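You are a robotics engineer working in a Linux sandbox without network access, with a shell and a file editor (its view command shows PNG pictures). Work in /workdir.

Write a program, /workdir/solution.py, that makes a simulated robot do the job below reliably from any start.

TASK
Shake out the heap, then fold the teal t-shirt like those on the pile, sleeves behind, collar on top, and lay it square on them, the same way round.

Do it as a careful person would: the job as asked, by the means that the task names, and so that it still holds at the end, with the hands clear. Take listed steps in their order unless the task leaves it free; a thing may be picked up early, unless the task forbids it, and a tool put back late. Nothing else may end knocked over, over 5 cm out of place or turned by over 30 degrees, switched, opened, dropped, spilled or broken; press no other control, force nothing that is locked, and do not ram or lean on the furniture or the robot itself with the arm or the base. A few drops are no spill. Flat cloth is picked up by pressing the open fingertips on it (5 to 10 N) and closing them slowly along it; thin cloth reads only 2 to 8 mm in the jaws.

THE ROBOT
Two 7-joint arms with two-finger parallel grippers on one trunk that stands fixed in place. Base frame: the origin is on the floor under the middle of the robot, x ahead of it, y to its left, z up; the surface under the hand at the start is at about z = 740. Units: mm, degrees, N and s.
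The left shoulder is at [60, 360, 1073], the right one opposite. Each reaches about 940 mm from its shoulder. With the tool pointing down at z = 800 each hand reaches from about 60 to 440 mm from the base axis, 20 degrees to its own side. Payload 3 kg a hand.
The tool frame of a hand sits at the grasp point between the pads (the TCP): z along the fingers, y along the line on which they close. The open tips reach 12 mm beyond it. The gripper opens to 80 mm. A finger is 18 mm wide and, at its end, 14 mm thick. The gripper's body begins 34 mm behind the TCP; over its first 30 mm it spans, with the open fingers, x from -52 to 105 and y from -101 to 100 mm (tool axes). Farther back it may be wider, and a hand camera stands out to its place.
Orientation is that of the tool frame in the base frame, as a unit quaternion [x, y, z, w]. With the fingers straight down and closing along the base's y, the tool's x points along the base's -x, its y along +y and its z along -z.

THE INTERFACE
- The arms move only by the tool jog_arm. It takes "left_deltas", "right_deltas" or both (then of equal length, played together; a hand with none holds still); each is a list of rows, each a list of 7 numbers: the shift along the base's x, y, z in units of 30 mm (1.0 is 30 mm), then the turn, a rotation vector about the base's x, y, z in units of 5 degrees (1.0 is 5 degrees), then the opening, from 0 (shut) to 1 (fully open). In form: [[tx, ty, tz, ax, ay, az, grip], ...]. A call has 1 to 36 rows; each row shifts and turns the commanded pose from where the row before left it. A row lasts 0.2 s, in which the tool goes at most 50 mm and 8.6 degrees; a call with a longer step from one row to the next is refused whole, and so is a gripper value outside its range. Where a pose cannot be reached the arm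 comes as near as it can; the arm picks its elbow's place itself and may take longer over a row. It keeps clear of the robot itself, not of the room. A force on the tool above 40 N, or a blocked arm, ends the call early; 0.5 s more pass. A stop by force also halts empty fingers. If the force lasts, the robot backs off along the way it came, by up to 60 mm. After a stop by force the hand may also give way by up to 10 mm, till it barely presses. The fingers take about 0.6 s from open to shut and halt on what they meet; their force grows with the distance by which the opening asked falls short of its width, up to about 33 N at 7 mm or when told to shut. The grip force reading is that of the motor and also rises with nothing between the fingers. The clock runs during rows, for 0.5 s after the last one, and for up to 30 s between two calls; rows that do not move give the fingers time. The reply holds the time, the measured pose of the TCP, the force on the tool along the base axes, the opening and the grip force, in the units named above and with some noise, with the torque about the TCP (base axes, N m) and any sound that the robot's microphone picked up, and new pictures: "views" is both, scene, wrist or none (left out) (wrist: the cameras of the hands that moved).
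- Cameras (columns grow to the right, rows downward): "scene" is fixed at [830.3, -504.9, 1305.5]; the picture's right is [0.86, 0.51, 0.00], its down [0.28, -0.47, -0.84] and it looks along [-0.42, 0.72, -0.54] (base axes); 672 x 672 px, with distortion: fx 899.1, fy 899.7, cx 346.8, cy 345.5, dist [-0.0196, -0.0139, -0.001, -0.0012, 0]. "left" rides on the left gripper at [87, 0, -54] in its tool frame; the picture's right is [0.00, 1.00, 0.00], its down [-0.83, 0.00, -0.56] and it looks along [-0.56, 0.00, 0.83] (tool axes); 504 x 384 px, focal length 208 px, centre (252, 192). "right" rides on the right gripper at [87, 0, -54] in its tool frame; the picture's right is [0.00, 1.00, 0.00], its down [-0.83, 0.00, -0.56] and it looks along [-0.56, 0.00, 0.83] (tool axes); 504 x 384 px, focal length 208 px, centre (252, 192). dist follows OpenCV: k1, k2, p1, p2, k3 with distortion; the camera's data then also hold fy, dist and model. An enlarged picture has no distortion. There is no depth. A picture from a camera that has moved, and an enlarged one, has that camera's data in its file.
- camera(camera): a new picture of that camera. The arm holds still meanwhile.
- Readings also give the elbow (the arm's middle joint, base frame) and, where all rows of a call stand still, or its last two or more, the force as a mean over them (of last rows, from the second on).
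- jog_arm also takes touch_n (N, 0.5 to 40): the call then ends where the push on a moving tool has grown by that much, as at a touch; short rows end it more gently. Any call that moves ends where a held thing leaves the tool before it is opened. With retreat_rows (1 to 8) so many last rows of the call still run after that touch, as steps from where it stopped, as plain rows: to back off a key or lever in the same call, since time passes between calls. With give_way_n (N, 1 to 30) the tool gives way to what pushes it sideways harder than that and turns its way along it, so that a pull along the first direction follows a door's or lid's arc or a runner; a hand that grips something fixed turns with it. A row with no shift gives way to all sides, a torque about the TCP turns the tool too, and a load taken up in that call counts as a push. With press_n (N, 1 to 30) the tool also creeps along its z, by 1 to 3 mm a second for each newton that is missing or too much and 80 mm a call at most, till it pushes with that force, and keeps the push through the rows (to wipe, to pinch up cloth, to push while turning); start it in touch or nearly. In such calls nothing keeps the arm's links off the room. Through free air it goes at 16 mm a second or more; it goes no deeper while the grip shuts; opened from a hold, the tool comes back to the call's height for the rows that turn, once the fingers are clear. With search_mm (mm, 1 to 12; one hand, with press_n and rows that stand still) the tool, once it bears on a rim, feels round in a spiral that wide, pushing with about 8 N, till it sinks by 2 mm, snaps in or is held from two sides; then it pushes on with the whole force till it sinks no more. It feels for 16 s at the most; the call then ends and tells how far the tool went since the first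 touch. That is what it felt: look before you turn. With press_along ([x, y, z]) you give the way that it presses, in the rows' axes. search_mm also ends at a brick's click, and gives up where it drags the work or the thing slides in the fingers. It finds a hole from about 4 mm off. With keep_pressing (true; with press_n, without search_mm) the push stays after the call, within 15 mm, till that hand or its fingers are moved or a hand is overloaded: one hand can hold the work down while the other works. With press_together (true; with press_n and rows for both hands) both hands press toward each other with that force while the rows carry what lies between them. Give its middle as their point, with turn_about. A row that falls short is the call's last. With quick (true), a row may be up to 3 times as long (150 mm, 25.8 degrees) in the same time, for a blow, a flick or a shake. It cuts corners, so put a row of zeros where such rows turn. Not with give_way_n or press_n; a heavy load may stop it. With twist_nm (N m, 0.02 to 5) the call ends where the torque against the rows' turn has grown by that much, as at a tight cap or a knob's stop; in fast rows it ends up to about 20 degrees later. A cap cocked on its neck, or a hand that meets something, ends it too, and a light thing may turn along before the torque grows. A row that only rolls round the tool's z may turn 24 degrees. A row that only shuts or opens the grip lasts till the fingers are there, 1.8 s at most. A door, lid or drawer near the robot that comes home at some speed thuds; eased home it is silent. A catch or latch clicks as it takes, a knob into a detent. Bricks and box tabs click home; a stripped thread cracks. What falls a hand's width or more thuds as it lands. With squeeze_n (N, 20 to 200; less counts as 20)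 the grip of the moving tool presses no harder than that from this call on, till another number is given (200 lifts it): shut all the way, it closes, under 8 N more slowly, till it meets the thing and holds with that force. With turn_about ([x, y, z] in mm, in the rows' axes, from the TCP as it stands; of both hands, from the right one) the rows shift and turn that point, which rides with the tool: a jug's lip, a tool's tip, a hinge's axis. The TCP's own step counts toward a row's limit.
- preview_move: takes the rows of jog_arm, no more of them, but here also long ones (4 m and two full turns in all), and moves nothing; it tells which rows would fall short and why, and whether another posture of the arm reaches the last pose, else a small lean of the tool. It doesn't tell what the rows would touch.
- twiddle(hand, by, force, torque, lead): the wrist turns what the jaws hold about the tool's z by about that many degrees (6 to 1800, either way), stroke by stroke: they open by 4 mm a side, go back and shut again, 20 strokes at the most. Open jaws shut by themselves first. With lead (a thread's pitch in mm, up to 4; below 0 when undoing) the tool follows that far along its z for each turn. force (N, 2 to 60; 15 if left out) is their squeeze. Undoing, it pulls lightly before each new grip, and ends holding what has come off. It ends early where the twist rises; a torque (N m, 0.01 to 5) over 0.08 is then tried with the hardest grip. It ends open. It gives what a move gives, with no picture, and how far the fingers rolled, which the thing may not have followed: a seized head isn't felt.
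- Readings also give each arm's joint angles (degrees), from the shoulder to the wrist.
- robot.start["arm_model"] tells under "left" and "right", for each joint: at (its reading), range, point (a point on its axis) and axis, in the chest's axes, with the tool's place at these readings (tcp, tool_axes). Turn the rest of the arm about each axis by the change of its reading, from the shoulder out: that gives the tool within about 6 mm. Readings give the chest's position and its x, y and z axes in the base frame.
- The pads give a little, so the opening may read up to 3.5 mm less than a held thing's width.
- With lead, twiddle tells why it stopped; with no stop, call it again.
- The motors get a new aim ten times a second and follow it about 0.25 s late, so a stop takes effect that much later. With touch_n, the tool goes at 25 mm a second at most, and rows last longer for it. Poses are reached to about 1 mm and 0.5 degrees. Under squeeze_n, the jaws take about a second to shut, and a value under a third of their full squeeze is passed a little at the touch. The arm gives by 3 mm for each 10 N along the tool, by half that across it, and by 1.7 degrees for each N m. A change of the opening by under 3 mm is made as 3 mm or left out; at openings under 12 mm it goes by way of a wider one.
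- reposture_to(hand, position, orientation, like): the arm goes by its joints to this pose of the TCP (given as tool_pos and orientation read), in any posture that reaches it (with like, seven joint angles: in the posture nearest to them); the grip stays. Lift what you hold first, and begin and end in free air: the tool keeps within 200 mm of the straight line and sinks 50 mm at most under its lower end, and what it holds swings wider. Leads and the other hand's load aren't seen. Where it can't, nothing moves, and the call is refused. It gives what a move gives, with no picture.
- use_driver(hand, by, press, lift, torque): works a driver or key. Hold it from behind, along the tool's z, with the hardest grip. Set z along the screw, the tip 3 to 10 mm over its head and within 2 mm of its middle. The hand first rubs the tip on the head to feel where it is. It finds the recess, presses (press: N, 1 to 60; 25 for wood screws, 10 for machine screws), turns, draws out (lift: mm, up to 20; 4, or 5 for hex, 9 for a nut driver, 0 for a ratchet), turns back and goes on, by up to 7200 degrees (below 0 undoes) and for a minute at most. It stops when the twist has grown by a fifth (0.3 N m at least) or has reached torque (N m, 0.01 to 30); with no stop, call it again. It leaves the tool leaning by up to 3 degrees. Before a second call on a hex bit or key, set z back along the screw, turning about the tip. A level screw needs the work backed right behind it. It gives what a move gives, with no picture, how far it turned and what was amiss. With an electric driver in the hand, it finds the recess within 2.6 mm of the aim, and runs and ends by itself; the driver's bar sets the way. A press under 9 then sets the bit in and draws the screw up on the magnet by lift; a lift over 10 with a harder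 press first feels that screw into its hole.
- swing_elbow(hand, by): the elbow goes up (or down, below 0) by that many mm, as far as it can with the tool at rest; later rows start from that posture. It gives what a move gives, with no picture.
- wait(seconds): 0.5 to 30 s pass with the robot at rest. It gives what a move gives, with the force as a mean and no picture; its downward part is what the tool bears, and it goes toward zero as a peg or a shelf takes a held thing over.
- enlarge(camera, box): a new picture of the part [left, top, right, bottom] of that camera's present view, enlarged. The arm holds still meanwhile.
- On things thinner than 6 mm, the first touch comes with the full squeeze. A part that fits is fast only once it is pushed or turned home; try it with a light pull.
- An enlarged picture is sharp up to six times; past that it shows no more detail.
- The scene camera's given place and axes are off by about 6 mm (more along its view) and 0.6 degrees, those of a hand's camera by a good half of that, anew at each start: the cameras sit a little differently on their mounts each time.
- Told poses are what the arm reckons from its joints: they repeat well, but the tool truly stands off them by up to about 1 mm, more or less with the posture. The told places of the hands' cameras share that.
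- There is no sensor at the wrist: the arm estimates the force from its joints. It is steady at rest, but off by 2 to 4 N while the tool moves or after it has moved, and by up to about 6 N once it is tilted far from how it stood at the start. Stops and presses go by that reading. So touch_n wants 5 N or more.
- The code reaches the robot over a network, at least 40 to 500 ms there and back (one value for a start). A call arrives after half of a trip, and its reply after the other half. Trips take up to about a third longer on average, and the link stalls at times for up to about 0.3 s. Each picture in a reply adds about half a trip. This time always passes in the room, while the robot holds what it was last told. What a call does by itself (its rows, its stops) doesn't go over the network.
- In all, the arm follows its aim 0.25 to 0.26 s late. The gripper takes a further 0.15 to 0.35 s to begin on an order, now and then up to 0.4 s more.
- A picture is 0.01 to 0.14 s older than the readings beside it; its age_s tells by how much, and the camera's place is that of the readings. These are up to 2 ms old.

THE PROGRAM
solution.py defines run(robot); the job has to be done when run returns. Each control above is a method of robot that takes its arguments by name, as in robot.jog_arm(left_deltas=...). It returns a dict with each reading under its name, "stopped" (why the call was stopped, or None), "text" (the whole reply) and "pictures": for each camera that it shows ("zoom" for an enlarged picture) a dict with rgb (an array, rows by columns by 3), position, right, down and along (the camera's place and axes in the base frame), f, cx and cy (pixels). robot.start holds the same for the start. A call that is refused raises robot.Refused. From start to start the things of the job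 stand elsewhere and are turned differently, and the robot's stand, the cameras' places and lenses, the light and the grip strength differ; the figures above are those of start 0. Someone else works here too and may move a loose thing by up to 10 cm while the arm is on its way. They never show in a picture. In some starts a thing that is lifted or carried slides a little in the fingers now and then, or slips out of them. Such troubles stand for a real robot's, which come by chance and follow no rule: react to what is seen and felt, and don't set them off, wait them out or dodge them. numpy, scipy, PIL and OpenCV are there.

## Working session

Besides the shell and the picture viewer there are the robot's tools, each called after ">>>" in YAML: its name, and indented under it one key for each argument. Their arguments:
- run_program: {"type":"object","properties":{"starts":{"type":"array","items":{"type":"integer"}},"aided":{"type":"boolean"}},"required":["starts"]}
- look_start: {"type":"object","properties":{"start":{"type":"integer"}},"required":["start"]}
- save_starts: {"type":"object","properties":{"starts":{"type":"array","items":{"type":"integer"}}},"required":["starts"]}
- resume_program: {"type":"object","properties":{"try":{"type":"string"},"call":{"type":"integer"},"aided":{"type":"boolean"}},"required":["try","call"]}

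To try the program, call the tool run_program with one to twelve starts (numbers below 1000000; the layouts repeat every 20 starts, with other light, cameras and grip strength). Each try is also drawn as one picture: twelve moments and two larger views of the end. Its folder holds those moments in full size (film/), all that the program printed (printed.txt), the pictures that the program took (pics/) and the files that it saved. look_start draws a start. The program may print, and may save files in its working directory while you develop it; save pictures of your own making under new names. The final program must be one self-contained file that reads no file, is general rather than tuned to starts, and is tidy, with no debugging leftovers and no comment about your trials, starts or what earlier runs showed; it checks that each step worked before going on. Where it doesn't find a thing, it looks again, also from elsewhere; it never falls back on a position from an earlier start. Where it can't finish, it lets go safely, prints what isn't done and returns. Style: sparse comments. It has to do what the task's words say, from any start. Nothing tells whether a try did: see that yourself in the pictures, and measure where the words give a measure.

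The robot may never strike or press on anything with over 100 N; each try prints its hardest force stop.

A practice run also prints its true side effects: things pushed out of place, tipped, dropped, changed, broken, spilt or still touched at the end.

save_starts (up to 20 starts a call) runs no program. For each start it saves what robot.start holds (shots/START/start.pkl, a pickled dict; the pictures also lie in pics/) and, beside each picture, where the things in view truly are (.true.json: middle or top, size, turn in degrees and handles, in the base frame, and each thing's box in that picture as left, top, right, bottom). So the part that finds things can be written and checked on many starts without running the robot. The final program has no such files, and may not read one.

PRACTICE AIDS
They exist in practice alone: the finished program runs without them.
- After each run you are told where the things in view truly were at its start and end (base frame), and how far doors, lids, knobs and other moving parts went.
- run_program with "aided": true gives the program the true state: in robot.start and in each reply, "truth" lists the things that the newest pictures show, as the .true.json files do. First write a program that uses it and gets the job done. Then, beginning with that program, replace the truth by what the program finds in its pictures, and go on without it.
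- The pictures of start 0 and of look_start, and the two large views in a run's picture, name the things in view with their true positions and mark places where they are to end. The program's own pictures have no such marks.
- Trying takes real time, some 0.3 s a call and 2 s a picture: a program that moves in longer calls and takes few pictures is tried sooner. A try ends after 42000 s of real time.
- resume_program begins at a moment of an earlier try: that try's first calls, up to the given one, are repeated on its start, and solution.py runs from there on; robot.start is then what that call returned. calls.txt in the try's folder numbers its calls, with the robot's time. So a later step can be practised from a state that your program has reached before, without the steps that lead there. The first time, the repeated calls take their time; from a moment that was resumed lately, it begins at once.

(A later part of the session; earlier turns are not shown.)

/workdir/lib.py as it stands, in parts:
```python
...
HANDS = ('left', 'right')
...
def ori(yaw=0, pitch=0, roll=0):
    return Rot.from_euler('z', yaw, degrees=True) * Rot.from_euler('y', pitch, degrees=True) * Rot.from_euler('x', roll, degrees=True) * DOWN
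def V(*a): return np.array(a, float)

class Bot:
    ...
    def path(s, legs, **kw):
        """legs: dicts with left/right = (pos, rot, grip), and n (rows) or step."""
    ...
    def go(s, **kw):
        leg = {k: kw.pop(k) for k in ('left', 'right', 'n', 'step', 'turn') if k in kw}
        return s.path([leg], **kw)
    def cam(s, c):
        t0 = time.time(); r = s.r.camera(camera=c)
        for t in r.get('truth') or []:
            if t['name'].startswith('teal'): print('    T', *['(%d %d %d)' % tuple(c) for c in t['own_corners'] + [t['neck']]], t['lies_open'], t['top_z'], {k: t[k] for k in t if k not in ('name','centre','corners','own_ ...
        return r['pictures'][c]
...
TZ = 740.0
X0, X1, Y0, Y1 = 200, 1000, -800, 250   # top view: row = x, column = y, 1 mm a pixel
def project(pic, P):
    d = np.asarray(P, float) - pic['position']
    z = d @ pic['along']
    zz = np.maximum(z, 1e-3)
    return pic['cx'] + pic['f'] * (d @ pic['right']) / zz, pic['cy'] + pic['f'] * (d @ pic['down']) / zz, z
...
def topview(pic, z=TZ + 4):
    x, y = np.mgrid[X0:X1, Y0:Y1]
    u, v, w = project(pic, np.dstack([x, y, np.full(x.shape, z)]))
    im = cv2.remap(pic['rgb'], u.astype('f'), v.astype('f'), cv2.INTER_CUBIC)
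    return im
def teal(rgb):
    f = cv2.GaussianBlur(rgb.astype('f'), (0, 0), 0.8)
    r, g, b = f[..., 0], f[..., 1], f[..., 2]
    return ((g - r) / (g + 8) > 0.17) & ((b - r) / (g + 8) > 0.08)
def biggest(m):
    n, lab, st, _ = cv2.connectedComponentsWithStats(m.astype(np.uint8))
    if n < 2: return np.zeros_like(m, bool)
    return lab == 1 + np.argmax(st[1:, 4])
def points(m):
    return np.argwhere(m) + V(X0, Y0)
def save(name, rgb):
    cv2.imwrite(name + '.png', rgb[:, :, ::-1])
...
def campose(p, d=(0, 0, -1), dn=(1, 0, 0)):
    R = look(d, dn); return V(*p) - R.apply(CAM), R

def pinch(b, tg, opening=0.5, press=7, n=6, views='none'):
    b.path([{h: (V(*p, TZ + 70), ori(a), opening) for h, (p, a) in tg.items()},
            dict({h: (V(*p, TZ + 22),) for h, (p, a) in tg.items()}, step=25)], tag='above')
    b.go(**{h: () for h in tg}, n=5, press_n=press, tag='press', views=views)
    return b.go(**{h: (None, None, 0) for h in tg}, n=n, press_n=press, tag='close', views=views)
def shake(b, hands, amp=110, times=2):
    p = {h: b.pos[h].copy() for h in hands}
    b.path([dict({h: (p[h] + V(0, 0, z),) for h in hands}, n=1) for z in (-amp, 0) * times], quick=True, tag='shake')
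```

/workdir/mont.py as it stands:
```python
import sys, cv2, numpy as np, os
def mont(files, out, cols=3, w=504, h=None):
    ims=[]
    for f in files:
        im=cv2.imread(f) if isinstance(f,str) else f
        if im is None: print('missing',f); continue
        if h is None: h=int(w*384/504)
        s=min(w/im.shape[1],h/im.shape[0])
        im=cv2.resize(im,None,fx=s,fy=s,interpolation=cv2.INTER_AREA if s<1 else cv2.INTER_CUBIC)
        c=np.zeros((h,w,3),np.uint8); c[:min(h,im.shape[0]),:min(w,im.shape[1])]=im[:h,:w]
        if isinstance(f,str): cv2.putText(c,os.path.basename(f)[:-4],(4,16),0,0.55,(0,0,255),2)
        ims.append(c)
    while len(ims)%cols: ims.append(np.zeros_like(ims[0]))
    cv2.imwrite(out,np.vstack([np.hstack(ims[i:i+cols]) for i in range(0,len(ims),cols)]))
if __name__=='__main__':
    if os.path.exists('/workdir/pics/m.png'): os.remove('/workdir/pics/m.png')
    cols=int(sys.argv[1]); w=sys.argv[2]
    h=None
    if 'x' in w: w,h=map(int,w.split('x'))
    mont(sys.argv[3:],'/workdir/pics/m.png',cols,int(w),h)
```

View /workdir/pics/m.png

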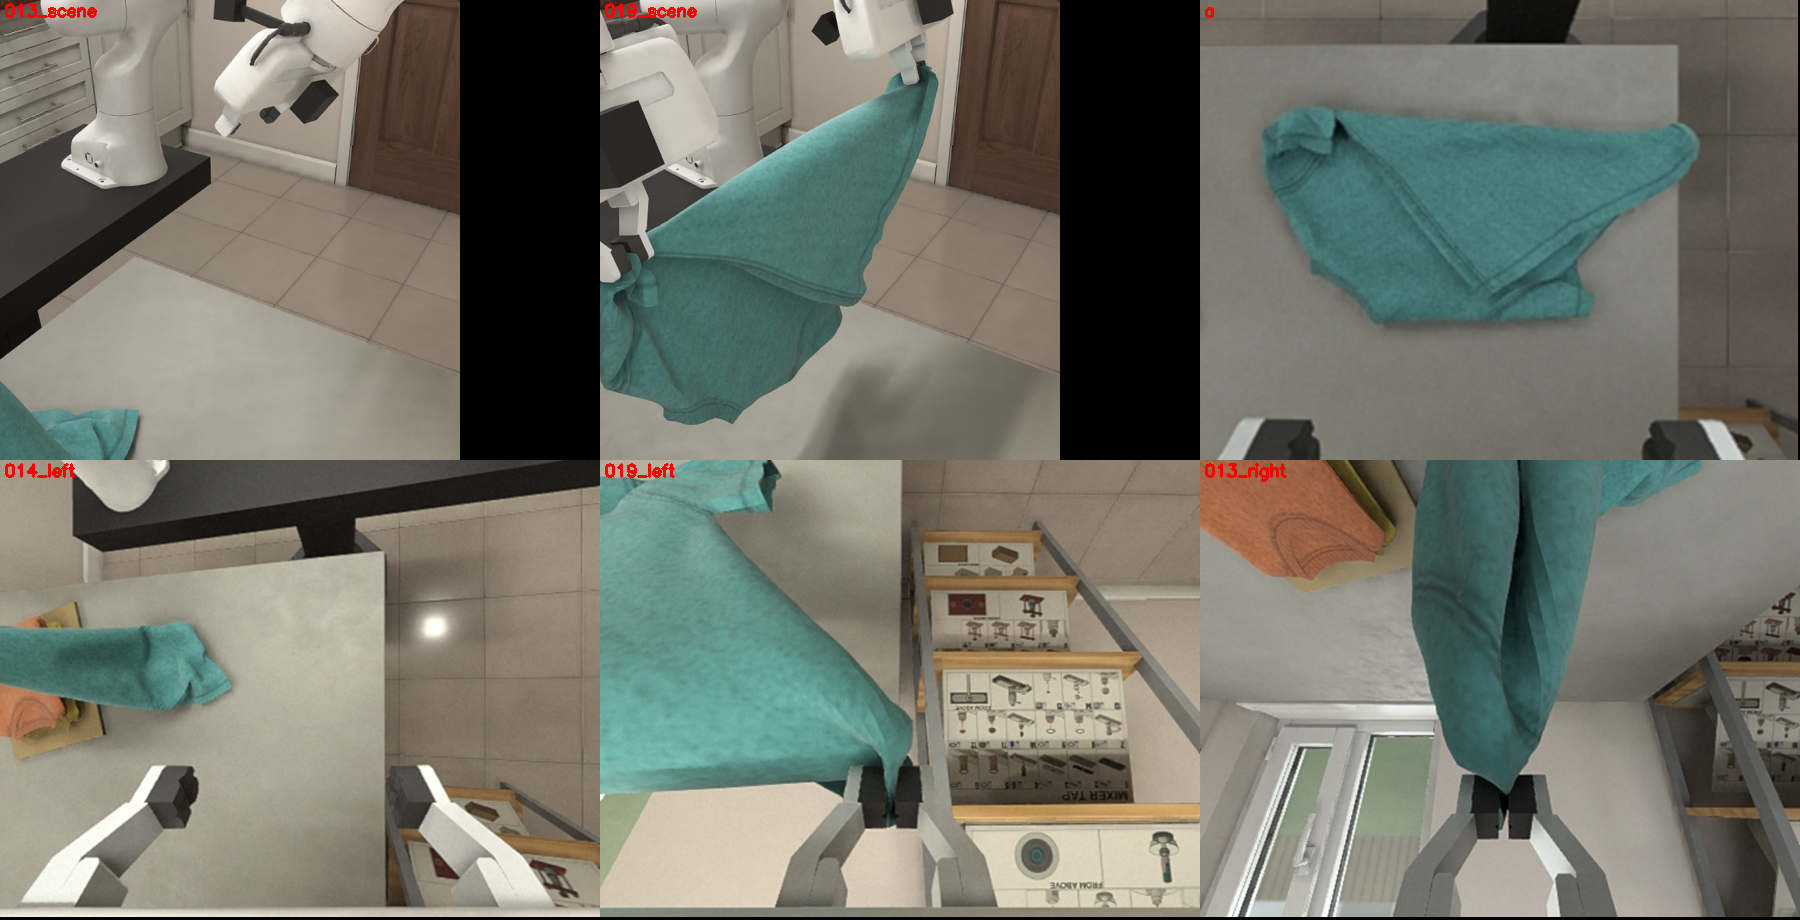

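```bash
cd /workdir; cat runs/006_start0/calls.txt | tail -3; cat > solution.py <<'EOF'
import sys; sys.path.insert(0, '/workdir')
from lib import *
def run(robot):
    b = Bot(robot)
    b.go(left=(V(400, 120, 900), ori()), right=(V(520, -120, 900), ori()))
    pinch(b, {'left': (V(392, 88), 0), 'right': (V(512, -88), -0)}, opening=0.4, press=5, views='wrist')
    b.path([dict(left=(V(392, 88, 800),), right=(V(512, -88, 800),), step=25)], views='both')
    b.path([dict(left=(V(560, 20, 1150), ori(0, -20)), right=(V(560, -210, 1150), ori(0, -20)))], tag='lift', views='both')
    shake(b, HANDS)
    b.cam('scene')
    b.path([dict(left=(V(690, 20, 1080), ori(0, -30)), right=(V(690, -210, 1080), ori(0, -30))), dict(left=(V(330, 20, 770), ori()), right=(V(330, -210, 770), ori()), step=35)], views='both')
    b.path([dict(left=(None, None, .6), right=(None, None, .6), n=4), dict(left=(V(330, 20, 900), None, 1), right=(V(330, -210, 900), None, 1)), dict(left=(V(400, 300, 1050),), right=campose((540, -100, 1200)))], views='wrist')
    im = topview(b.cam('right')); save('top1', im)
EOF
```

```text
16 38.0 s jog_arm
17 46.9 s jog_arm
18 47.1 s camera
```

>>> resume_program:
  try: "006_start0"
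  call: 18
  aided: true

```text
start 0: the program ran to its end; ended at 81 s after 11 calls; force stops 0; side effects: none; picture: runs/007_start0/film.png
truly, at the start (base frame, mm): teal t-shirt middle [487.0, -159.0, 772.0], its own corners (two of the hem, then the upper outer ends) [[566.0, -155.0, 741.0], [494.0, -163.0, 741.0], [438.0, -61.0, 741.0], [542.0, -236.0, 741.0]], the middle of its top edge [403.0, -137.0, 745.0], 20% lying open
truly, at the end (base frame, mm): teal t-shirt middle [470.0, -69.0, 747.0], its own corners (two of the hem, then the upper outer ends) [[353.0, -215.0, 760.0], [338.0, 64.0, 742.0], [576.0, 67.0, 758.0], [581.0, -247.0, 762.0]], the middle of its top edge [643.0, -35.0, 742.0], 69% lying open
[] t=50 (2) |l 401 120 900.0 F -1 -0 0 w79.4 |r 520 -120 900.9 F -1 1 2 w80.2
[above] t=52 (5) |l 392 88 761.4 F -0 -1 1 w32.3 |r 512 -88 763.2 F 1 0 2 w31.9
[press] t=53 (13) |l 392 88 757.2 F 0 -1 3 w32.3 |r 511 -88 762.2 F -1 -1 2 w31.5
    T (534 -86 757) (374 133 732) (493 -8 741) (365 -298 763) (540 -234 745) 0.53 776.0 {}
[close] t=61 (83) |l 392 88 756.5 F -1 -2 5 w6.5 |r 511 -87 759.1 F -0 0 5 w3.0
    T (536 -83 757) (376 131 739) (492 -7 741) (362 -287 763) (538 -230 745) 0.51 776.0 {}
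[] t=62 (11) |l 391 88 798.0 F -0 -1 -1 w6.5 |r 512 -89 798.2 F -0 -1 3 w3.0
    T (536 -85 796) (374 124 757) (490 4 741) (363 -283 763) (538 -222 745) 0.5 803.0 {}
[lift] t=65 (21) |l 560 18 1149.5 F -1 -6 -2 w6.5 |r 560 -210 1150.1 F -1 4 -1 w3.0
    T (583 -206 1157) (557 52 1102) (649 41 883) (557 -227 842) (581 -38 776) 0.14 1157.0 {}
[shake] t=67 (13) |l 560 19 1149.0 F 1 -5 -2 w6.5 |r 560 -211 1148.7 F -1 5 -0 w3.0
    T (582 -206 1159) (555 35 1095) (617 60 879) (535 -236 819) (575 -35 778) 0.15 1159.0 {}
[] t=71 (35) |l 332 17 771.4 F 0 -4 0 w6.5 |r 330 -210 770.2 F -2 4 4 w3.0
    T (355 -206 768) (329 59 742) (576 67 758) (583 -247 762) (642 -35 742) 0.69 775.0 {}
[] t=81 (52) |l 400 300 1048.9 F -0 -2 -0 w79.8 |r 583 -102 1105.5 F 1 1 2 w80.2
    T (353 -215 760) (338 64 742) (576 67 758) (581 -247 762) (643 -35 742) 0.69 774.0 {}
    T (353 -215 760) (338 64 742) (576 67 758) (581 -247 762) (643 -35 742) 0.69 774.0 {}
```

```bash
cd /workdir/runs/007_start0; ls pics/*.png | xargs -n1 basename | tr '\n' ' '; python3 -c "
import cv2
im=cv2.imread('top1.png')[40:540,400:1050]; cv2.imwrite('/tmp/a.png',im)"; python3 /workdir/mont.py 3 600x460 $(ls pics/*scene.png | sed -n '2,4p') /tmp/a.png $(ls pics/*right.png | sed -n '2,3p')
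```

```text
028_right.png 031_left.png 031_right.png 033_left.png 033_right.png 035_left.png 035_right.png 035_scene.png 036_left.png 036_right.png 036_scene.png 038_scene.png 039_left.png 039_right.png 039_scene.png 040_left.png 040_right.png 042_right.png 
```

View /workdir/pics/m.png

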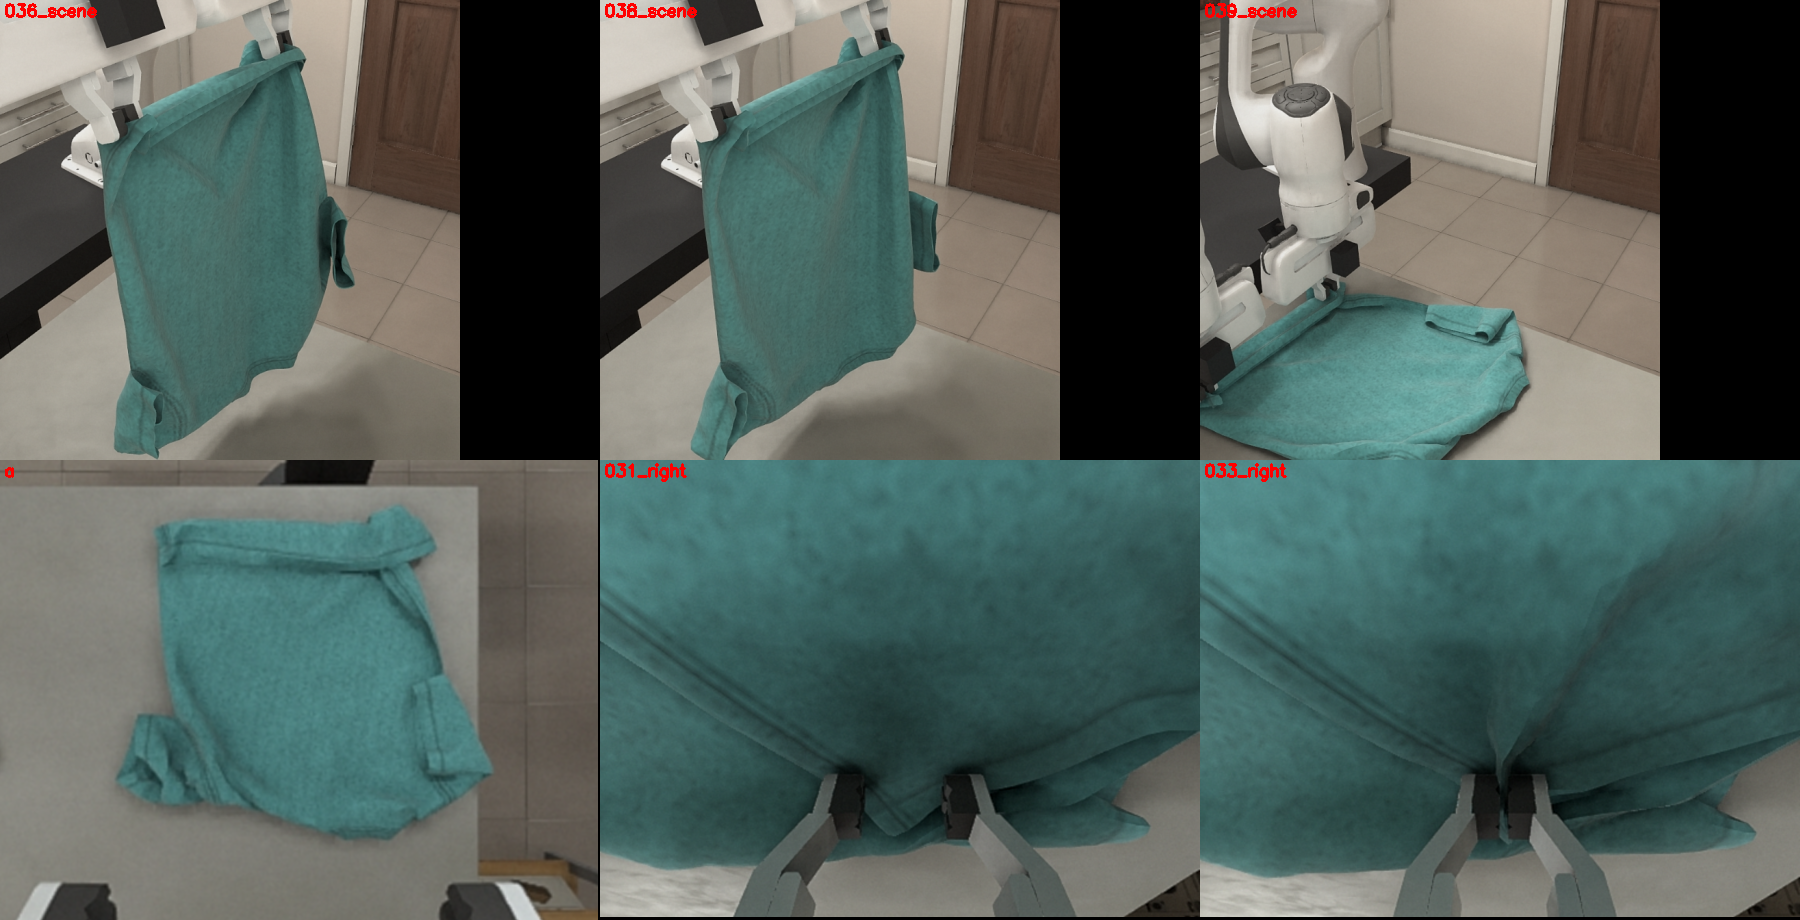

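```bash
cd /workdir; tail -1 runs/007_start0/calls.txt; cat >> lib.py <<'EOF'

def survey(b, hand, name, pic=None):
    pic = pic or b.cam(hand)
    im = topview(pic)
    m = biggest(teal(im)); P = points(m)
    u, v, _ = project(pic, np.c_[P, np.full(len(P), TZ)])
    u0, u1, v0, v1 = u.min() - 8, u.max() + 8, v.min() - 8, v.max() + 8
    vm = (v0 + v1) / 2
    x, y = np.mgrid[X0:X1, Y0:Y1]; G = np.dstack([x, y, np.full(x.shape, TZ + 4)])
    for box in ([u0, v0, u1, vm + 4], [u0, vm - 4, u1, v1]):
        box = [int(np.clip(c, 0, l)) for c, l in zip(box, (504, 384, 504, 384))]
        z = b.r.enlarge(camera=hand, box=box)['pictures']['zoom']
        uu, vv, _ = project(z, G)
        ok = (uu > 2) & (uu < 501) & (vv > 2) & (vv < 381)
        im[ok] = topview(z)[ok]
    save(name, im)
    return im
EOF
cat > solution.py <<'EOF'
import sys; sys.path.insert(0, '/workdir')
from lib import *
def run(robot):
    b = Bot(robot)
    survey(b, 'right', 'top0')
    b.go(left=(V(600, 120, 900), ori()), right=(V(600, -170, 900), ori()))
    pinch(b, {'left': (V(608, 62), 0), 'right': (V(600, -160), 0)}, opening=0.4, press=7, views='wrist')
    b.path([dict(left=(V(520, 10, 1200), ori(0, -10)), right=(V(520, -210, 1200), ori(0, -10)))], tag='lift', views='both')
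    shake(b, HANDS, 145, 3)
    b.cam('scene')
    b.path([dict(left=(V(x, 10, 1200),), right=(V(x, -210, 1200),), n=1) for x in (400, 520, 400, 520)], quick=True, views='scene')
    b.path([dict(left=(V(700, 10, 1120), ori(0, -30)), right=(V(700, -210, 1120), ori(0, -30))), dict(left=(V(330, 10, 770), ori()), right=(V(330, -210, 770), ori()), step=35)], views='both')
    b.path([dict(left=(None, None, .6), right=(None, None, .6), n=4), dict(left=(V(330, 20, 900), None, 1), right=(V(330, -210, 900), None, 1)), dict(left=(V(400, 300, 1050),), right=campose((500, -100, 1220), (.2, 0, -1)))], views='wrist')
    survey(b, 'right', 'top1')
EOF
```

```text
29 81.2 s camera
```

>>> resume_program:
  try: "007_start0"
  call: 29
  aided: true

```text
start 0: the program ran to its end; ended at 116 s after 16 calls; force stops 0; side effects: none; picture: runs/008_start0/film.png
truly, at the start (base frame, mm): teal t-shirt middle [487.0, -159.0, 772.0], its own corners (two of the hem, then the upper outer ends) [[566.0, -155.0, 741.0], [494.0, -163.0, 741.0], [438.0, -61.0, 741.0], [542.0, -236.0, 741.0]], the middle of its top edge [403.0, -137.0, 745.0], 20% lying open
truly, at the end (base frame, mm): teal t-shirt middle [433.0, -122.0, 746.0], its own corners (two of the hem, then the upper outer ends) [[595.0, -328.0, 746.0], [623.0, -22.0, 742.0], [414.0, 36.0, 770.0], [408.0, -243.0, 759.0]], the middle of its top edge [369.0, -86.0, 746.0], 73% lying open
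    T (353 -215 760) (338 64 742) (576 67 758) (581 -247 762) (643 -35 742) 0.69 774.0 {}
[] t=85 (2) |l 600 120 899.6 F -1 -1 1 w79.8 |r 599 -169 899.2 F 0 1 1 w80.2
[above] t=87 (4) |l 609 61 762.2 F 0 -0 1 w32.7 |r 600 -159 761.6 F -2 1 2 w31.5
[press] t=88 (11) |l 609 61 756.0 F -1 -0 6 w32.3 |r 599 -159 757.5 F -1 -0 5 w31.5
    T (353 -216 760) (338 64 742) (576 67 758) (582 -246 762) (643 -35 742) 0.7 768.0 {}
[close] t=93 (38) |l 609 60 755.9 F -2 -2 8 w3.0 |r 599 -159 756.5 F -1 3 6 w3.0
    T (356 -216 760) (339 65 742) (576 65 764) (586 -239 760) (635 -32 741) 0.68 770.0 {}
[lift] t=96 (26) |l 519 11 1197.0 F 0 -1 -1 w3.0 |r 519 -212 1198.3 F -2 2 2 w2.7
    T (463 -291 880) (472 -22 816) (558 48 1076) (528 -262 1092) (557 -90 1171) 0.19 1195.0 {}
[shake] t=98 (16) |l 521 12 1197.6 F -0 -3 -2 w3.0 |r 521 -211 1198.2 F -2 0 -0 w2.7
    T (474 -281 868) (493 -33 814) (558 55 1081) (525 -241 1080) (552 -91 1163) 0.16 1198.0 {}
[] t=100 (13) |l 514 9 1202.8 F -2 -1 1 w3.0 |r 516 -210 1202.8 F -3 -2 3 w2.7
    T (484 -272 871) (443 -1 889) (593 55 1124) (555 -225 1094) (550 -92 1166) 0.24 1201.0 {}
[] t=104 (41) |l 329 12 767.6 F -0 -2 2 w3.0 |r 328 -211 768.7 F -2 1 3 w2.7
    T (595 -328 746) (623 -22 742) (418 27 769) (405 -241 760) (370 -89 751) 0.72 773.0 {}
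[] t=115 (62) |l 400 300 1048.0 F 0 -1 0 w80.2 |r 559 -101 1135.3 F -1 0 1 w79.8
    T (595 -328 746) (623 -22 742) (414 36 770) (408 -243 759) (369 -86 746) 0.73 773.0 {}
    T (595 -328 746) (623 -22 742) (414 36 770) (408 -243 759) (369 -86 746) 0.73 773.0 {}
```

```bash
cd /workdir/runs/008_start0; python3 -c "
import cv2
for k in (0,1):
  im=cv2.imread(f'top{k}.png')[40:600,400:1050]; cv2.imwrite(f'/tmp/a{k}.png',im)"; python3 /workdir/mont.py 3 650x560 /tmp/a0.png /tmp/a1.png $(ls pics/*scene.png | sed -n '2,5p') 
```

```text
(no output)
```

View /workdir/pics/m.png

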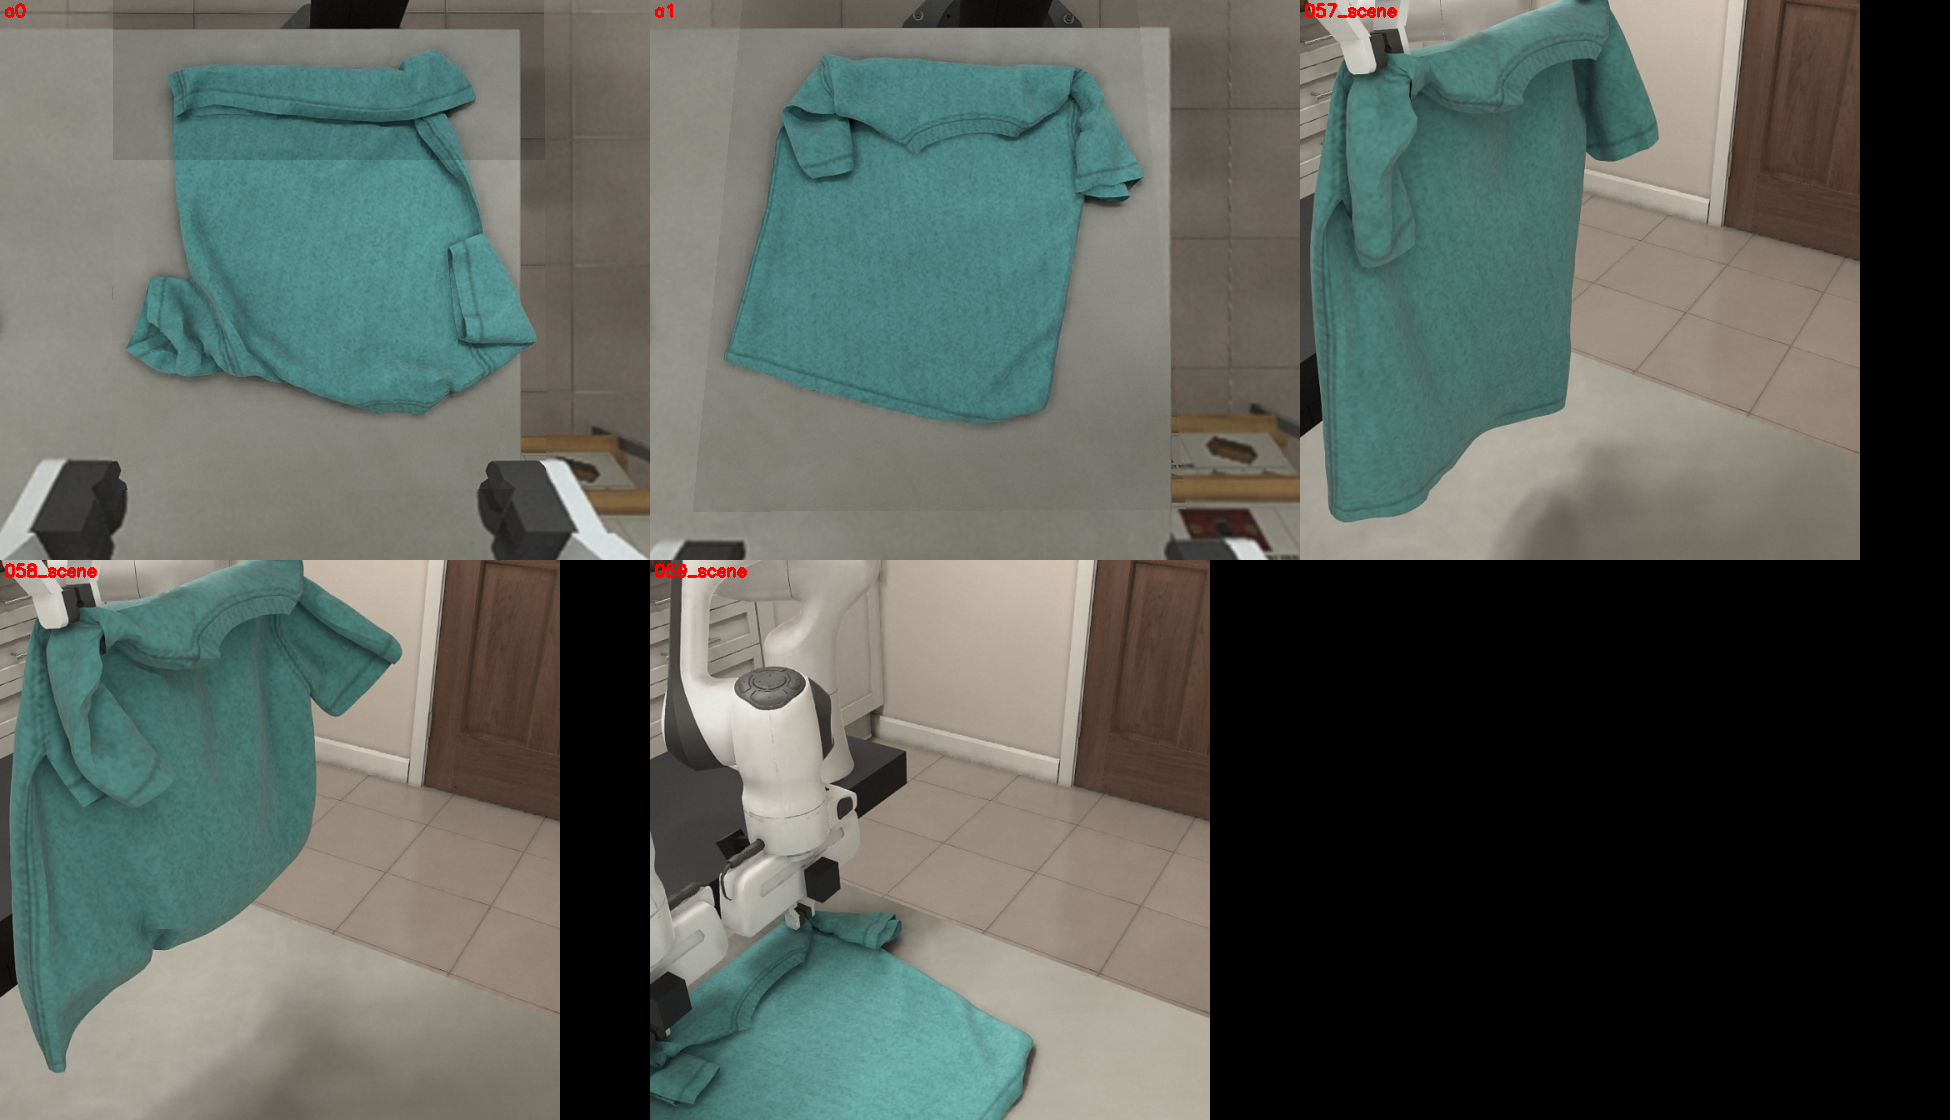

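```bash
cd /workdir; tail -1 runs/008_start0/calls.txt; cat > solution.py <<'EOF'
import sys; sys.path.insert(0, '/workdir')
from lib import *
def run(robot):
    b = Bot(robot)
    b.go(left=(V(620, 20, 900), ori()), right=(V(590, -300, 900), ori()))
    pinch(b, {'left': (V(636, -26), -10), 'right': (V(585, -307), -10)}, opening=0.35, press=7, views='wrist')
    b.path([dict(left=(V(520, 40, 1220), ori(0, -10)), right=(V(520, -250, 1220), ori(0, -10)))], tag='lift', views='both')
    shake(b, HANDS, 145, 2)
    b.cam('scene')
    b.path([dict(left=(V(700, 40, 1150), ori(0, -30)), right=(V(700, -250, 1150), ori(0, -30))), dict(left=(V(310, 40, 762), ori()), right=(V(310, -250, 762), ori()), step=35)], views='both')
    b.path([dict(left=(None, None, .4), right=(None, None, .4), n=3), dict(left=(V(310, 40, 900), None, 1), right=(V(310, -250, 900), None, 1)), dict(left=(V(400, 300, 1050),), right=campose((500, -100, 1220), (.2, 0, -1)))], views='wrist')
    survey(b, 'right', 'top1')
EOF
```

```text
45 115.5 s enlarge
```

>>> resume_program:
  try: "008_start0"
  call: 45
  aided: true

```text
start 0: the program ran to its end; ended at 145 s after 12 calls; force stops 0; side effects: none; picture: runs/009_start0/film.png
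truly, at the start (base frame, mm): teal t-shirt middle [487.0, -159.0, 772.0], its own corners (two of the hem, then the upper outer ends) [[566.0, -155.0, 741.0], [494.0, -163.0, 741.0], [438.0, -61.0, 741.0], [542.0, -236.0, 741.0]], the middle of its top edge [403.0, -137.0, 745.0], 20% lying open
truly, at the end (base frame, mm): teal t-shirt middle [496.0, -67.0, 746.0], its own corners (two of the hem, then the upper outer ends) [[329.0, -244.0, 758.0], [320.0, 42.0, 772.0], [589.0, 125.0, 744.0], [648.0, -284.0, 748.0]], the middle of its top edge [658.0, -27.0, 742.0], 83% lying open; folded yellow t-shirt middle [465.0, -560.0, 758.0], turned -76.0 degrees; beige laundry board middle [465.0, -562.0, 744.0], turned -75.0 degrees; folded orange t-shirt middle [461.0, -568.0, 779.0], turned -74.0 degrees
[] t=119 (2) |l 620 21 901.8 F -1 -1 1 w80.2 |r 589 -298 900.5 F -1 -0 2 w79.8
[above] t=121 (7) |l 636 -26 763.0 F 0 -1 -1 w28.1 |r 584 -306 762.6 F -1 0 4 w27.7
[press] t=123 (10) |l 636 -26 756.2 F -1 -1 5 w28.1 |r 584 -307 757.8 F -2 3 2 w27.7
    T (596 -328 742) (626 -23 741) (414 36 770) (408 -243 759) (369 -86 746) 0.73 773.0 {}
[close] t=130 (46) |l 636 -27 756.3 F 0 -3 7 w4.6 |r 585 -306 754.8 F 0 0 7 w1.1
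    T (604 -310 741) (625 -24 741) (415 36 770) (409 -243 759) (370 -86 746) 0.72 773.0 {}
[lift] t=134 (27) |l 520 42 1214.7 F -1 -2 1 w4.2 |r 519 -250 1218.2 F -2 1 2 w1.1
    T (540 -251 1209) (522 51 1188) (550 63 889) (554 -281 850) (514 -54 806) 0.15 1214.0 {}
[shake] t=135 (10) |l 520 42 1214.5 F 1 -2 0 w4.2 |r 520 -250 1217.3 F -2 3 -2 w1.1
    T (539 -250 1210) (521 52 1190) (529 66 886) (535 -281 848) (506 -52 798) 0.16 1215.0 {}
[] t=141 (37) |l 309 41 758.9 F -1 -4 2 w4.2 |r 310 -250 760.4 F -1 2 2 w1.1
    T (329 -251 747) (321 56 743) (590 124 744) (650 -285 748) (658 -27 742) 0.83 774.0 {}
[] t=144 (19) |l 309 42 792.2 F -2 -2 0 w44.1 |r 309 -250 788.9 F -1 1 2 w44.1 right hand out of reach, approached as far as the arm can: row 4 (row 4: joint 4 at its end (1 is at the shoulder); short by 6.0 mm and 0.0 degrees)
    T (329 -244 758) (320 42 772) (589 125 744) (648 -284 748) (658 -27 742) 0.83 779.0 {}
    T (329 -244 758) (320 42 772) (589 125 744) (648 -284 748) (658 -27 742) 0.83 779.0 {}
```

```bash
cd /workdir/runs/009_start0; python3 -c "
import cv2
im=cv2.imread(f'top1.png')[40:600,400:1050]; cv2.imwrite(f'/tmp/a1.png',im)"; python3 /workdir/mont.py 3 650x560 /tmp/a1.png $(ls pics/*scene.png | sed -n '3,4p') 
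```

```text
(no output)
```

View /workdir/pics/m.png

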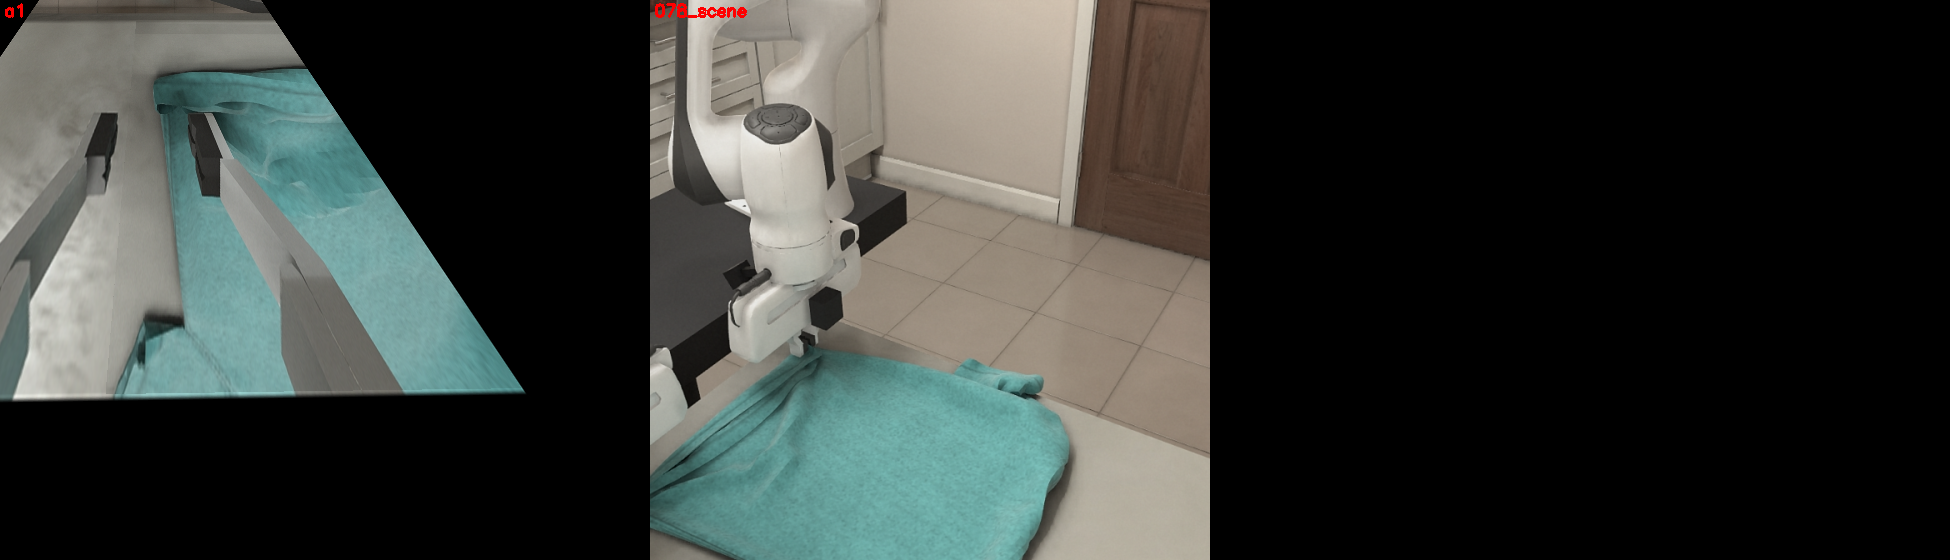

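```bash
cd /workdir/runs/009_start0; ls pics/*.png | xargs -n1 basename | tr '\n' ' '; python3 /workdir/mont.py 3 504x420 $(ls pics/*right.png | sed -n '2,4p') $(ls pics/*left.png | sed -n '2,3p') $(ls pics/*scene.png | sed -n '2p') 
```

```text
068_zoom.png 072_left.png 072_right.png 073_left.png 073_right.png 075_left.png 075_right.png 075_scene.png 077_scene.png 078_left.png 078_right.png 078_scene.png 079_left.png 079_right.png 080_right.png 081_zoom.png 082_zoom.png 
```

View /workdir/pics/m.png

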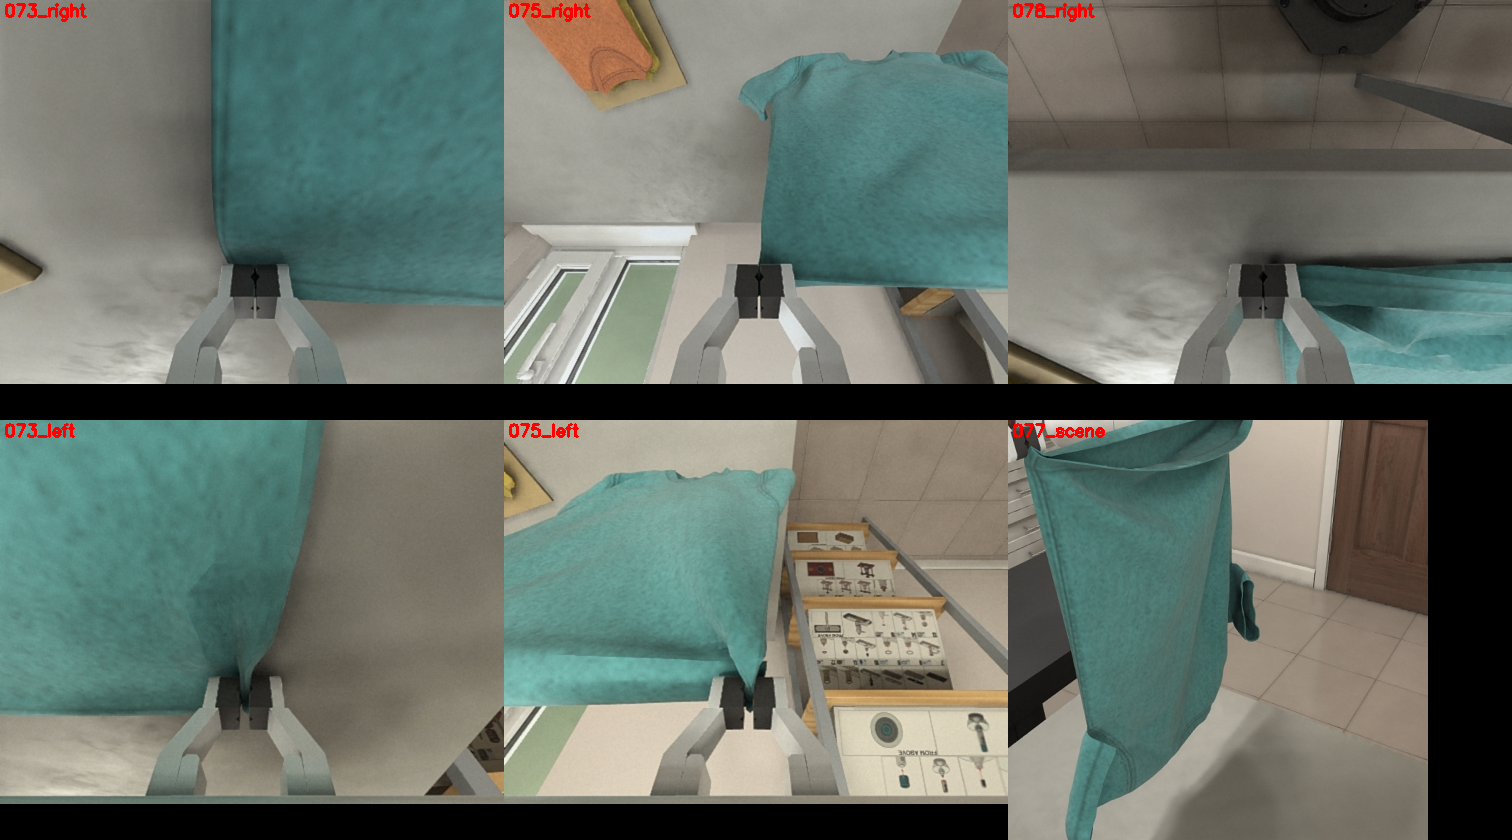

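```bash
cd /workdir; tail -5 runs/009_start0/calls.txt; cat > solution.py <<'EOF'
import sys; sys.path.insert(0, '/workdir')
from lib import *
def pv(b, legs):
    rows = {h: [] for h in HANDS}
    pos, rot = dict(b.pos), dict(b.rot)
    for l in legs:
        for h in HANDS:
            p, R = l[h]
            rows[h].append([*map(float, (V(*p) - pos[h]) / 30), *map(float, np.degrees((R * rot[h].inv()).as_rotvec()) / 5), 0.4])
            pos[h], rot[h] = V(*p), R
    t0 = time.time()
    t = b.r.preview_move(left_deltas=rows['left'], right_deltas=rows['right'])['text']
    print([{h: l[h][0] for h in l} for l in legs][1:], '->', t[-230:], round(time.time() - t0, 1))
def run(robot):
    b = Bot(robot)
    b.path([dict(left=(V(350, 40, 900), None, 1), right=(V(370, -250, 900), None, 1)), dict(left=(V(400, 300, 1050),), right=campose((500, -100, 1220), (.2, 0, -1)))])
    survey(b, 'right', 'top1')
    b.go(left=(V(450, 150, 950), ori()), right=(V(450, -250, 950), ori()))
    for yl, yr in ((0, 0), (45, -45), (-45, 45), (-45, -45), (45, 45), (90, 90), (-90, -90)):
        print('yaw', yl, yr)
        up = dict(left=((450, 150, 950), ori(yl)), right=((450, -250, 950), ori(yr)))
        for l, r in [((320, -290), (690, -250)), ((690, 60), (330, 100)), ((320, 100), (690, 60))]:
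            pv(b, [up, dict(left=((l[0], 150, 850), ori(yl)), right=((r[0], -250, 850), ori(yr))), dict(left=((*l, 756), ori(yl)), right=((*r, 756), ori(yr))), dict(left=((l[0], -100, 760), ori(yl)), right=((r[0], -100, 760), ori(yr)))])
EOF
```

```text
53 141.1 s jog_arm
54 144.0 s jog_arm
55 144.2 s camera
56 144.6 s enlarge
57 144.8 s enlarge
```

>>> resume_program:
  try: "009_start0"
  call: 57
  aided: true

```text
start 0: the program ran to its end; ended at 152 s after 26 calls; force stops 0; side effects: none; picture: runs/010_start0/film.png
truly, at the start (base frame, mm): teal t-shirt middle [487.0, -159.0, 772.0], its own corners (two of the hem, then the upper outer ends) [[566.0, -155.0, 741.0], [494.0, -163.0, 741.0], [438.0, -61.0, 741.0], [542.0, -236.0, 741.0]], the middle of its top edge [403.0, -137.0, 745.0], 20% lying open
truly, at the end (base frame, mm): teal t-shirt middle [496.0, -67.0, 746.0], its own corners (two of the hem, then the upper outer ends) [[329.0, -244.0, 758.0], [320.0, 42.0, 772.0], [589.0, 125.0, 744.0], [648.0, -284.0, 748.0]], the middle of its top edge [658.0, -27.0, 742.0], 83% lying open; folded yellow t-shirt middle [465.0, -560.0, 758.0], turned -76.0 degrees; beige laundry board middle [465.0, -562.0, 744.0], turned -75.0 degrees; folded orange t-shirt middle [461.0, -568.0, 779.0], turned -74.0 degrees
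 arm reaches the last pose) 0.5
[{'left': (320, 150, 850), 'right': (690, -250, 850)}, {'left': (320, 100, 756), 'right': (690, 60, 756)}, {'left': (320, -100, 760), 'right': (690, -100, 760)}] -> right hand would fall short: row 1, 2 (row 1: joint 4 at its end (1 is at the shoulder); short by 209.0 mm and 46.0 degrees; another posture of the arm reaches the last pose) 0.3
yaw 90 90
[{'left': (320, 150, 850), 'right': (690, -250, 850)}, {'left': (320, -290, 756), 'right': (690, -250, 756)}, {'left': (320, -100, 760), 'right': (690, -100, 760)}] -> .0 degrees; another posture of the arm reaches the last pose)
right hand would fall short: row 1, 2 (row 1: the arm would meet the robot's body; short by 209.0 mm and 90.0 degrees; another posture of the arm reaches the last pose) 1.8
[{'left': (690, 150, 850), 'right': (330, -250, 850)}, {'left': (690, 60, 756), 'right': (330, 100, 756)}, {'left': (690, -100, 760), 'right': (330, -100, 760)}] -> right hand would fall short: row 1, 2, 3 (row 1: the arm would meet the robot's body; short by 209.0 mm and 90.0 degrees; another posture of the arm reaches the last pose) 1.4
[{'left': (320, 150, 850), 'right': (690, -250, 850)}, {'left': (320, 100, 756), 'right': (690, 60, 756)}, {'left': (320, -100, 760), 'right': (690, -100, 760)}] -> right hand would fall short: row 1, 2 (row 1: the arm would meet the robot's body; short by 209.0 mm and 90.0 degrees; another posture of the arm reaches the last pose) 1.0
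yaw -90 -90
[{'left': (320, 150, 850), 'right': (690, -250, 850)}, {'left': (320, -290, 756), 'right': (690, -250, 756)}, {'left': (320, -100, 760), 'right': (690, -100, 760)}] -> right hand would fall short: row 1, 2 (row 1: the arm would meet the robot's body; short by 209.0 mm and 90.0 degrees; another posture of the arm reaches the last pose) 1.4
[{'left': (690, 150, 850), 'right': (330, -250, 850)}, {'left': (690, 60, 756), 'right': (330, 100, 756)}, {'left': (690, -100, 760), 'right': (330, -100, 760)}] -> right hand would fall short: row 1, 2, 3 (row 1: the arm would meet the robot's body; short by 209.0 mm and 90.0 degrees; another posture of the arm reaches the last pose) 0.8
[{'left': (320, 150, 850), 'right': (690, -250, 850)}, {'left': (320, 100, 756), 'right': (690, 60, 756)}, {'left': (320, -100, 760), 'right': (690, -100, 760)}] -> right hand would fall short: row 1, 2 (row 1: the arm would meet the robot's body; short by 209.0 mm and 90.0 degrees; another posture of the arm reaches the last pose) 1.4
```

```bash
cd /workdir/runs/010_start0; grep -v '^ \|^\[\]' printed.txt | sed 's/\[{.*}\] ->//' | cut -c1-230; python3 -c "
import cv2
im=cv2.imread(f'top1.png')[40:600,400:1050]; cv2.imwrite(f'/workdir/pics/m.png',cv2.resize(im,None,fx=1.4,fy=1.4))"
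```

```text
yaw 0 0
 right hand would fall short: row 1, 2 (row 1: the arm would meet the robot's body; short by 209.0 mm and 0.0 degrees; another posture of the arm reaches the last pose) 0.6
 right hand would fall short: row 1, 2, 3 (row 1: the arm would meet the robot's body; short by 209.0 mm and 0.0 degrees; another posture of the arm reaches the last pose) 0.4
 right hand would fall short: row 1, 2 (row 1: the arm would meet the robot's body; short by 209.0 mm and 0.0 degrees; another posture of the arm reaches the last pose) 0.5
yaw 45 -45
 right hand would fall short: row 1, 2 (row 1: joint 4 at its end (1 is at the shoulder); short by 209.0 mm and 44.0 degrees; another posture of the arm reaches the last pose) 0.3
 right hand would fall short: row 1, 2, 3 (row 1: joint 4 at its end (1 is at the shoulder); short by 209.0 mm and 44.0 degrees; another posture of the arm reaches the last pose) 0.5
 right hand would fall short: row 1, 2 (row 1: joint 4 at its end (1 is at the shoulder); short by 209.0 mm and 44.0 degrees; another posture of the arm reaches the last pose) 0.3
yaw -45 45
 right hand would fall short: row 1, 2 (row 1: joint 4 at its end (1 is at the shoulder); short by 209.0 mm and 46.0 degrees; another posture of the arm reaches the last pose) 0.3
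 right hand would fall short: row 1, 2, 3 (row 1: joint 4 at its end (1 is at the shoulder); short by 209.0 mm and 46.0 degrees; another posture of the arm reaches the last pose) 0.6
 right hand would fall short: row 1, 2 (row 1: joint 4 at its end (1 is at the shoulder); short by 209.0 mm and 46.0 degrees; another posture of the arm reaches the last pose) 0.3
yaw -45 -45
 right hand would fall short: row 1, 2 (row 1: joint 4 at its end (1 is at the shoulder); short by 209.0 mm and 44.0 degrees; another posture of the arm reaches the last pose) 0.3
 right hand would fall short: row 1, 2, 3 (row 1: joint 4 at its end (1 is at the shoulder); short by 209.0 mm and 44.0 degrees; another posture of the arm reaches the last pose) 0.5
 right hand would fall short: row 1, 2 (row 1: joint 4 at its end (1 is at the shoulder); short by 209.0 mm and 44.0 degrees; another posture of the arm reaches the last pose) 0.3
yaw 45 45
 right hand would fall short: row 1, 2 (row 1: joint 4 at its end (1 is at the shoulder); short by 209.0 mm and 46.0 degrees; another posture of the arm reaches the last pose) 0.3
 right hand would fall short: row 1, 2, 3 (row 1: joint 4 at its end (1 is at the shoulder); short by 209.0 mm and 46.0 degrees; another posture of the arm reaches the last pose) 0.5
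 right hand would fall short: row 1, 2 (row 1: joint 4 at its end (1 is at the shoulder); short by 209.0 mm and 46.0 degrees; another posture of the arm reaches the last pose) 0.3
yaw 90 90
 .0 degrees; another posture of the arm reaches the last pose)
right hand would fall short: row 1, 2 (row 1: the arm would meet the robot's body; short by 209.0 mm and 90.0 degrees; another posture of the arm reaches the last pose) 1.8
 right hand would fall short: row 1, 2, 3 (row 1: the arm would meet the robot's body; short by 209.0 mm and 90.0 degrees; another posture of the arm reaches the last pose) 1.4
 right hand would fall short: row 1, 2 (row 1: the arm would meet the robot's body; short by 209.0 mm and 90.0 degrees; another posture of the arm reaches the last pose) 1.0
yaw -90 -90
 right hand would fall short: row 1, 2 (row 1: the arm would meet the robot's body; short by 209.0 mm and 90.0 degrees; another posture of the arm reaches the last pose) 1.4
 right hand would fall short: row 1, 2, 3 (row 1: the arm would meet the robot's body; short by 209.0 mm and 90.0 degrees; another posture of the arm reaches the last pose) 0.8
 right hand would fall short: row 1, 2 (row 1: the arm would meet the robot's body; short by 209.0 mm and 90.0 degrees; another posture of the arm reaches the last pose) 1.4
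```

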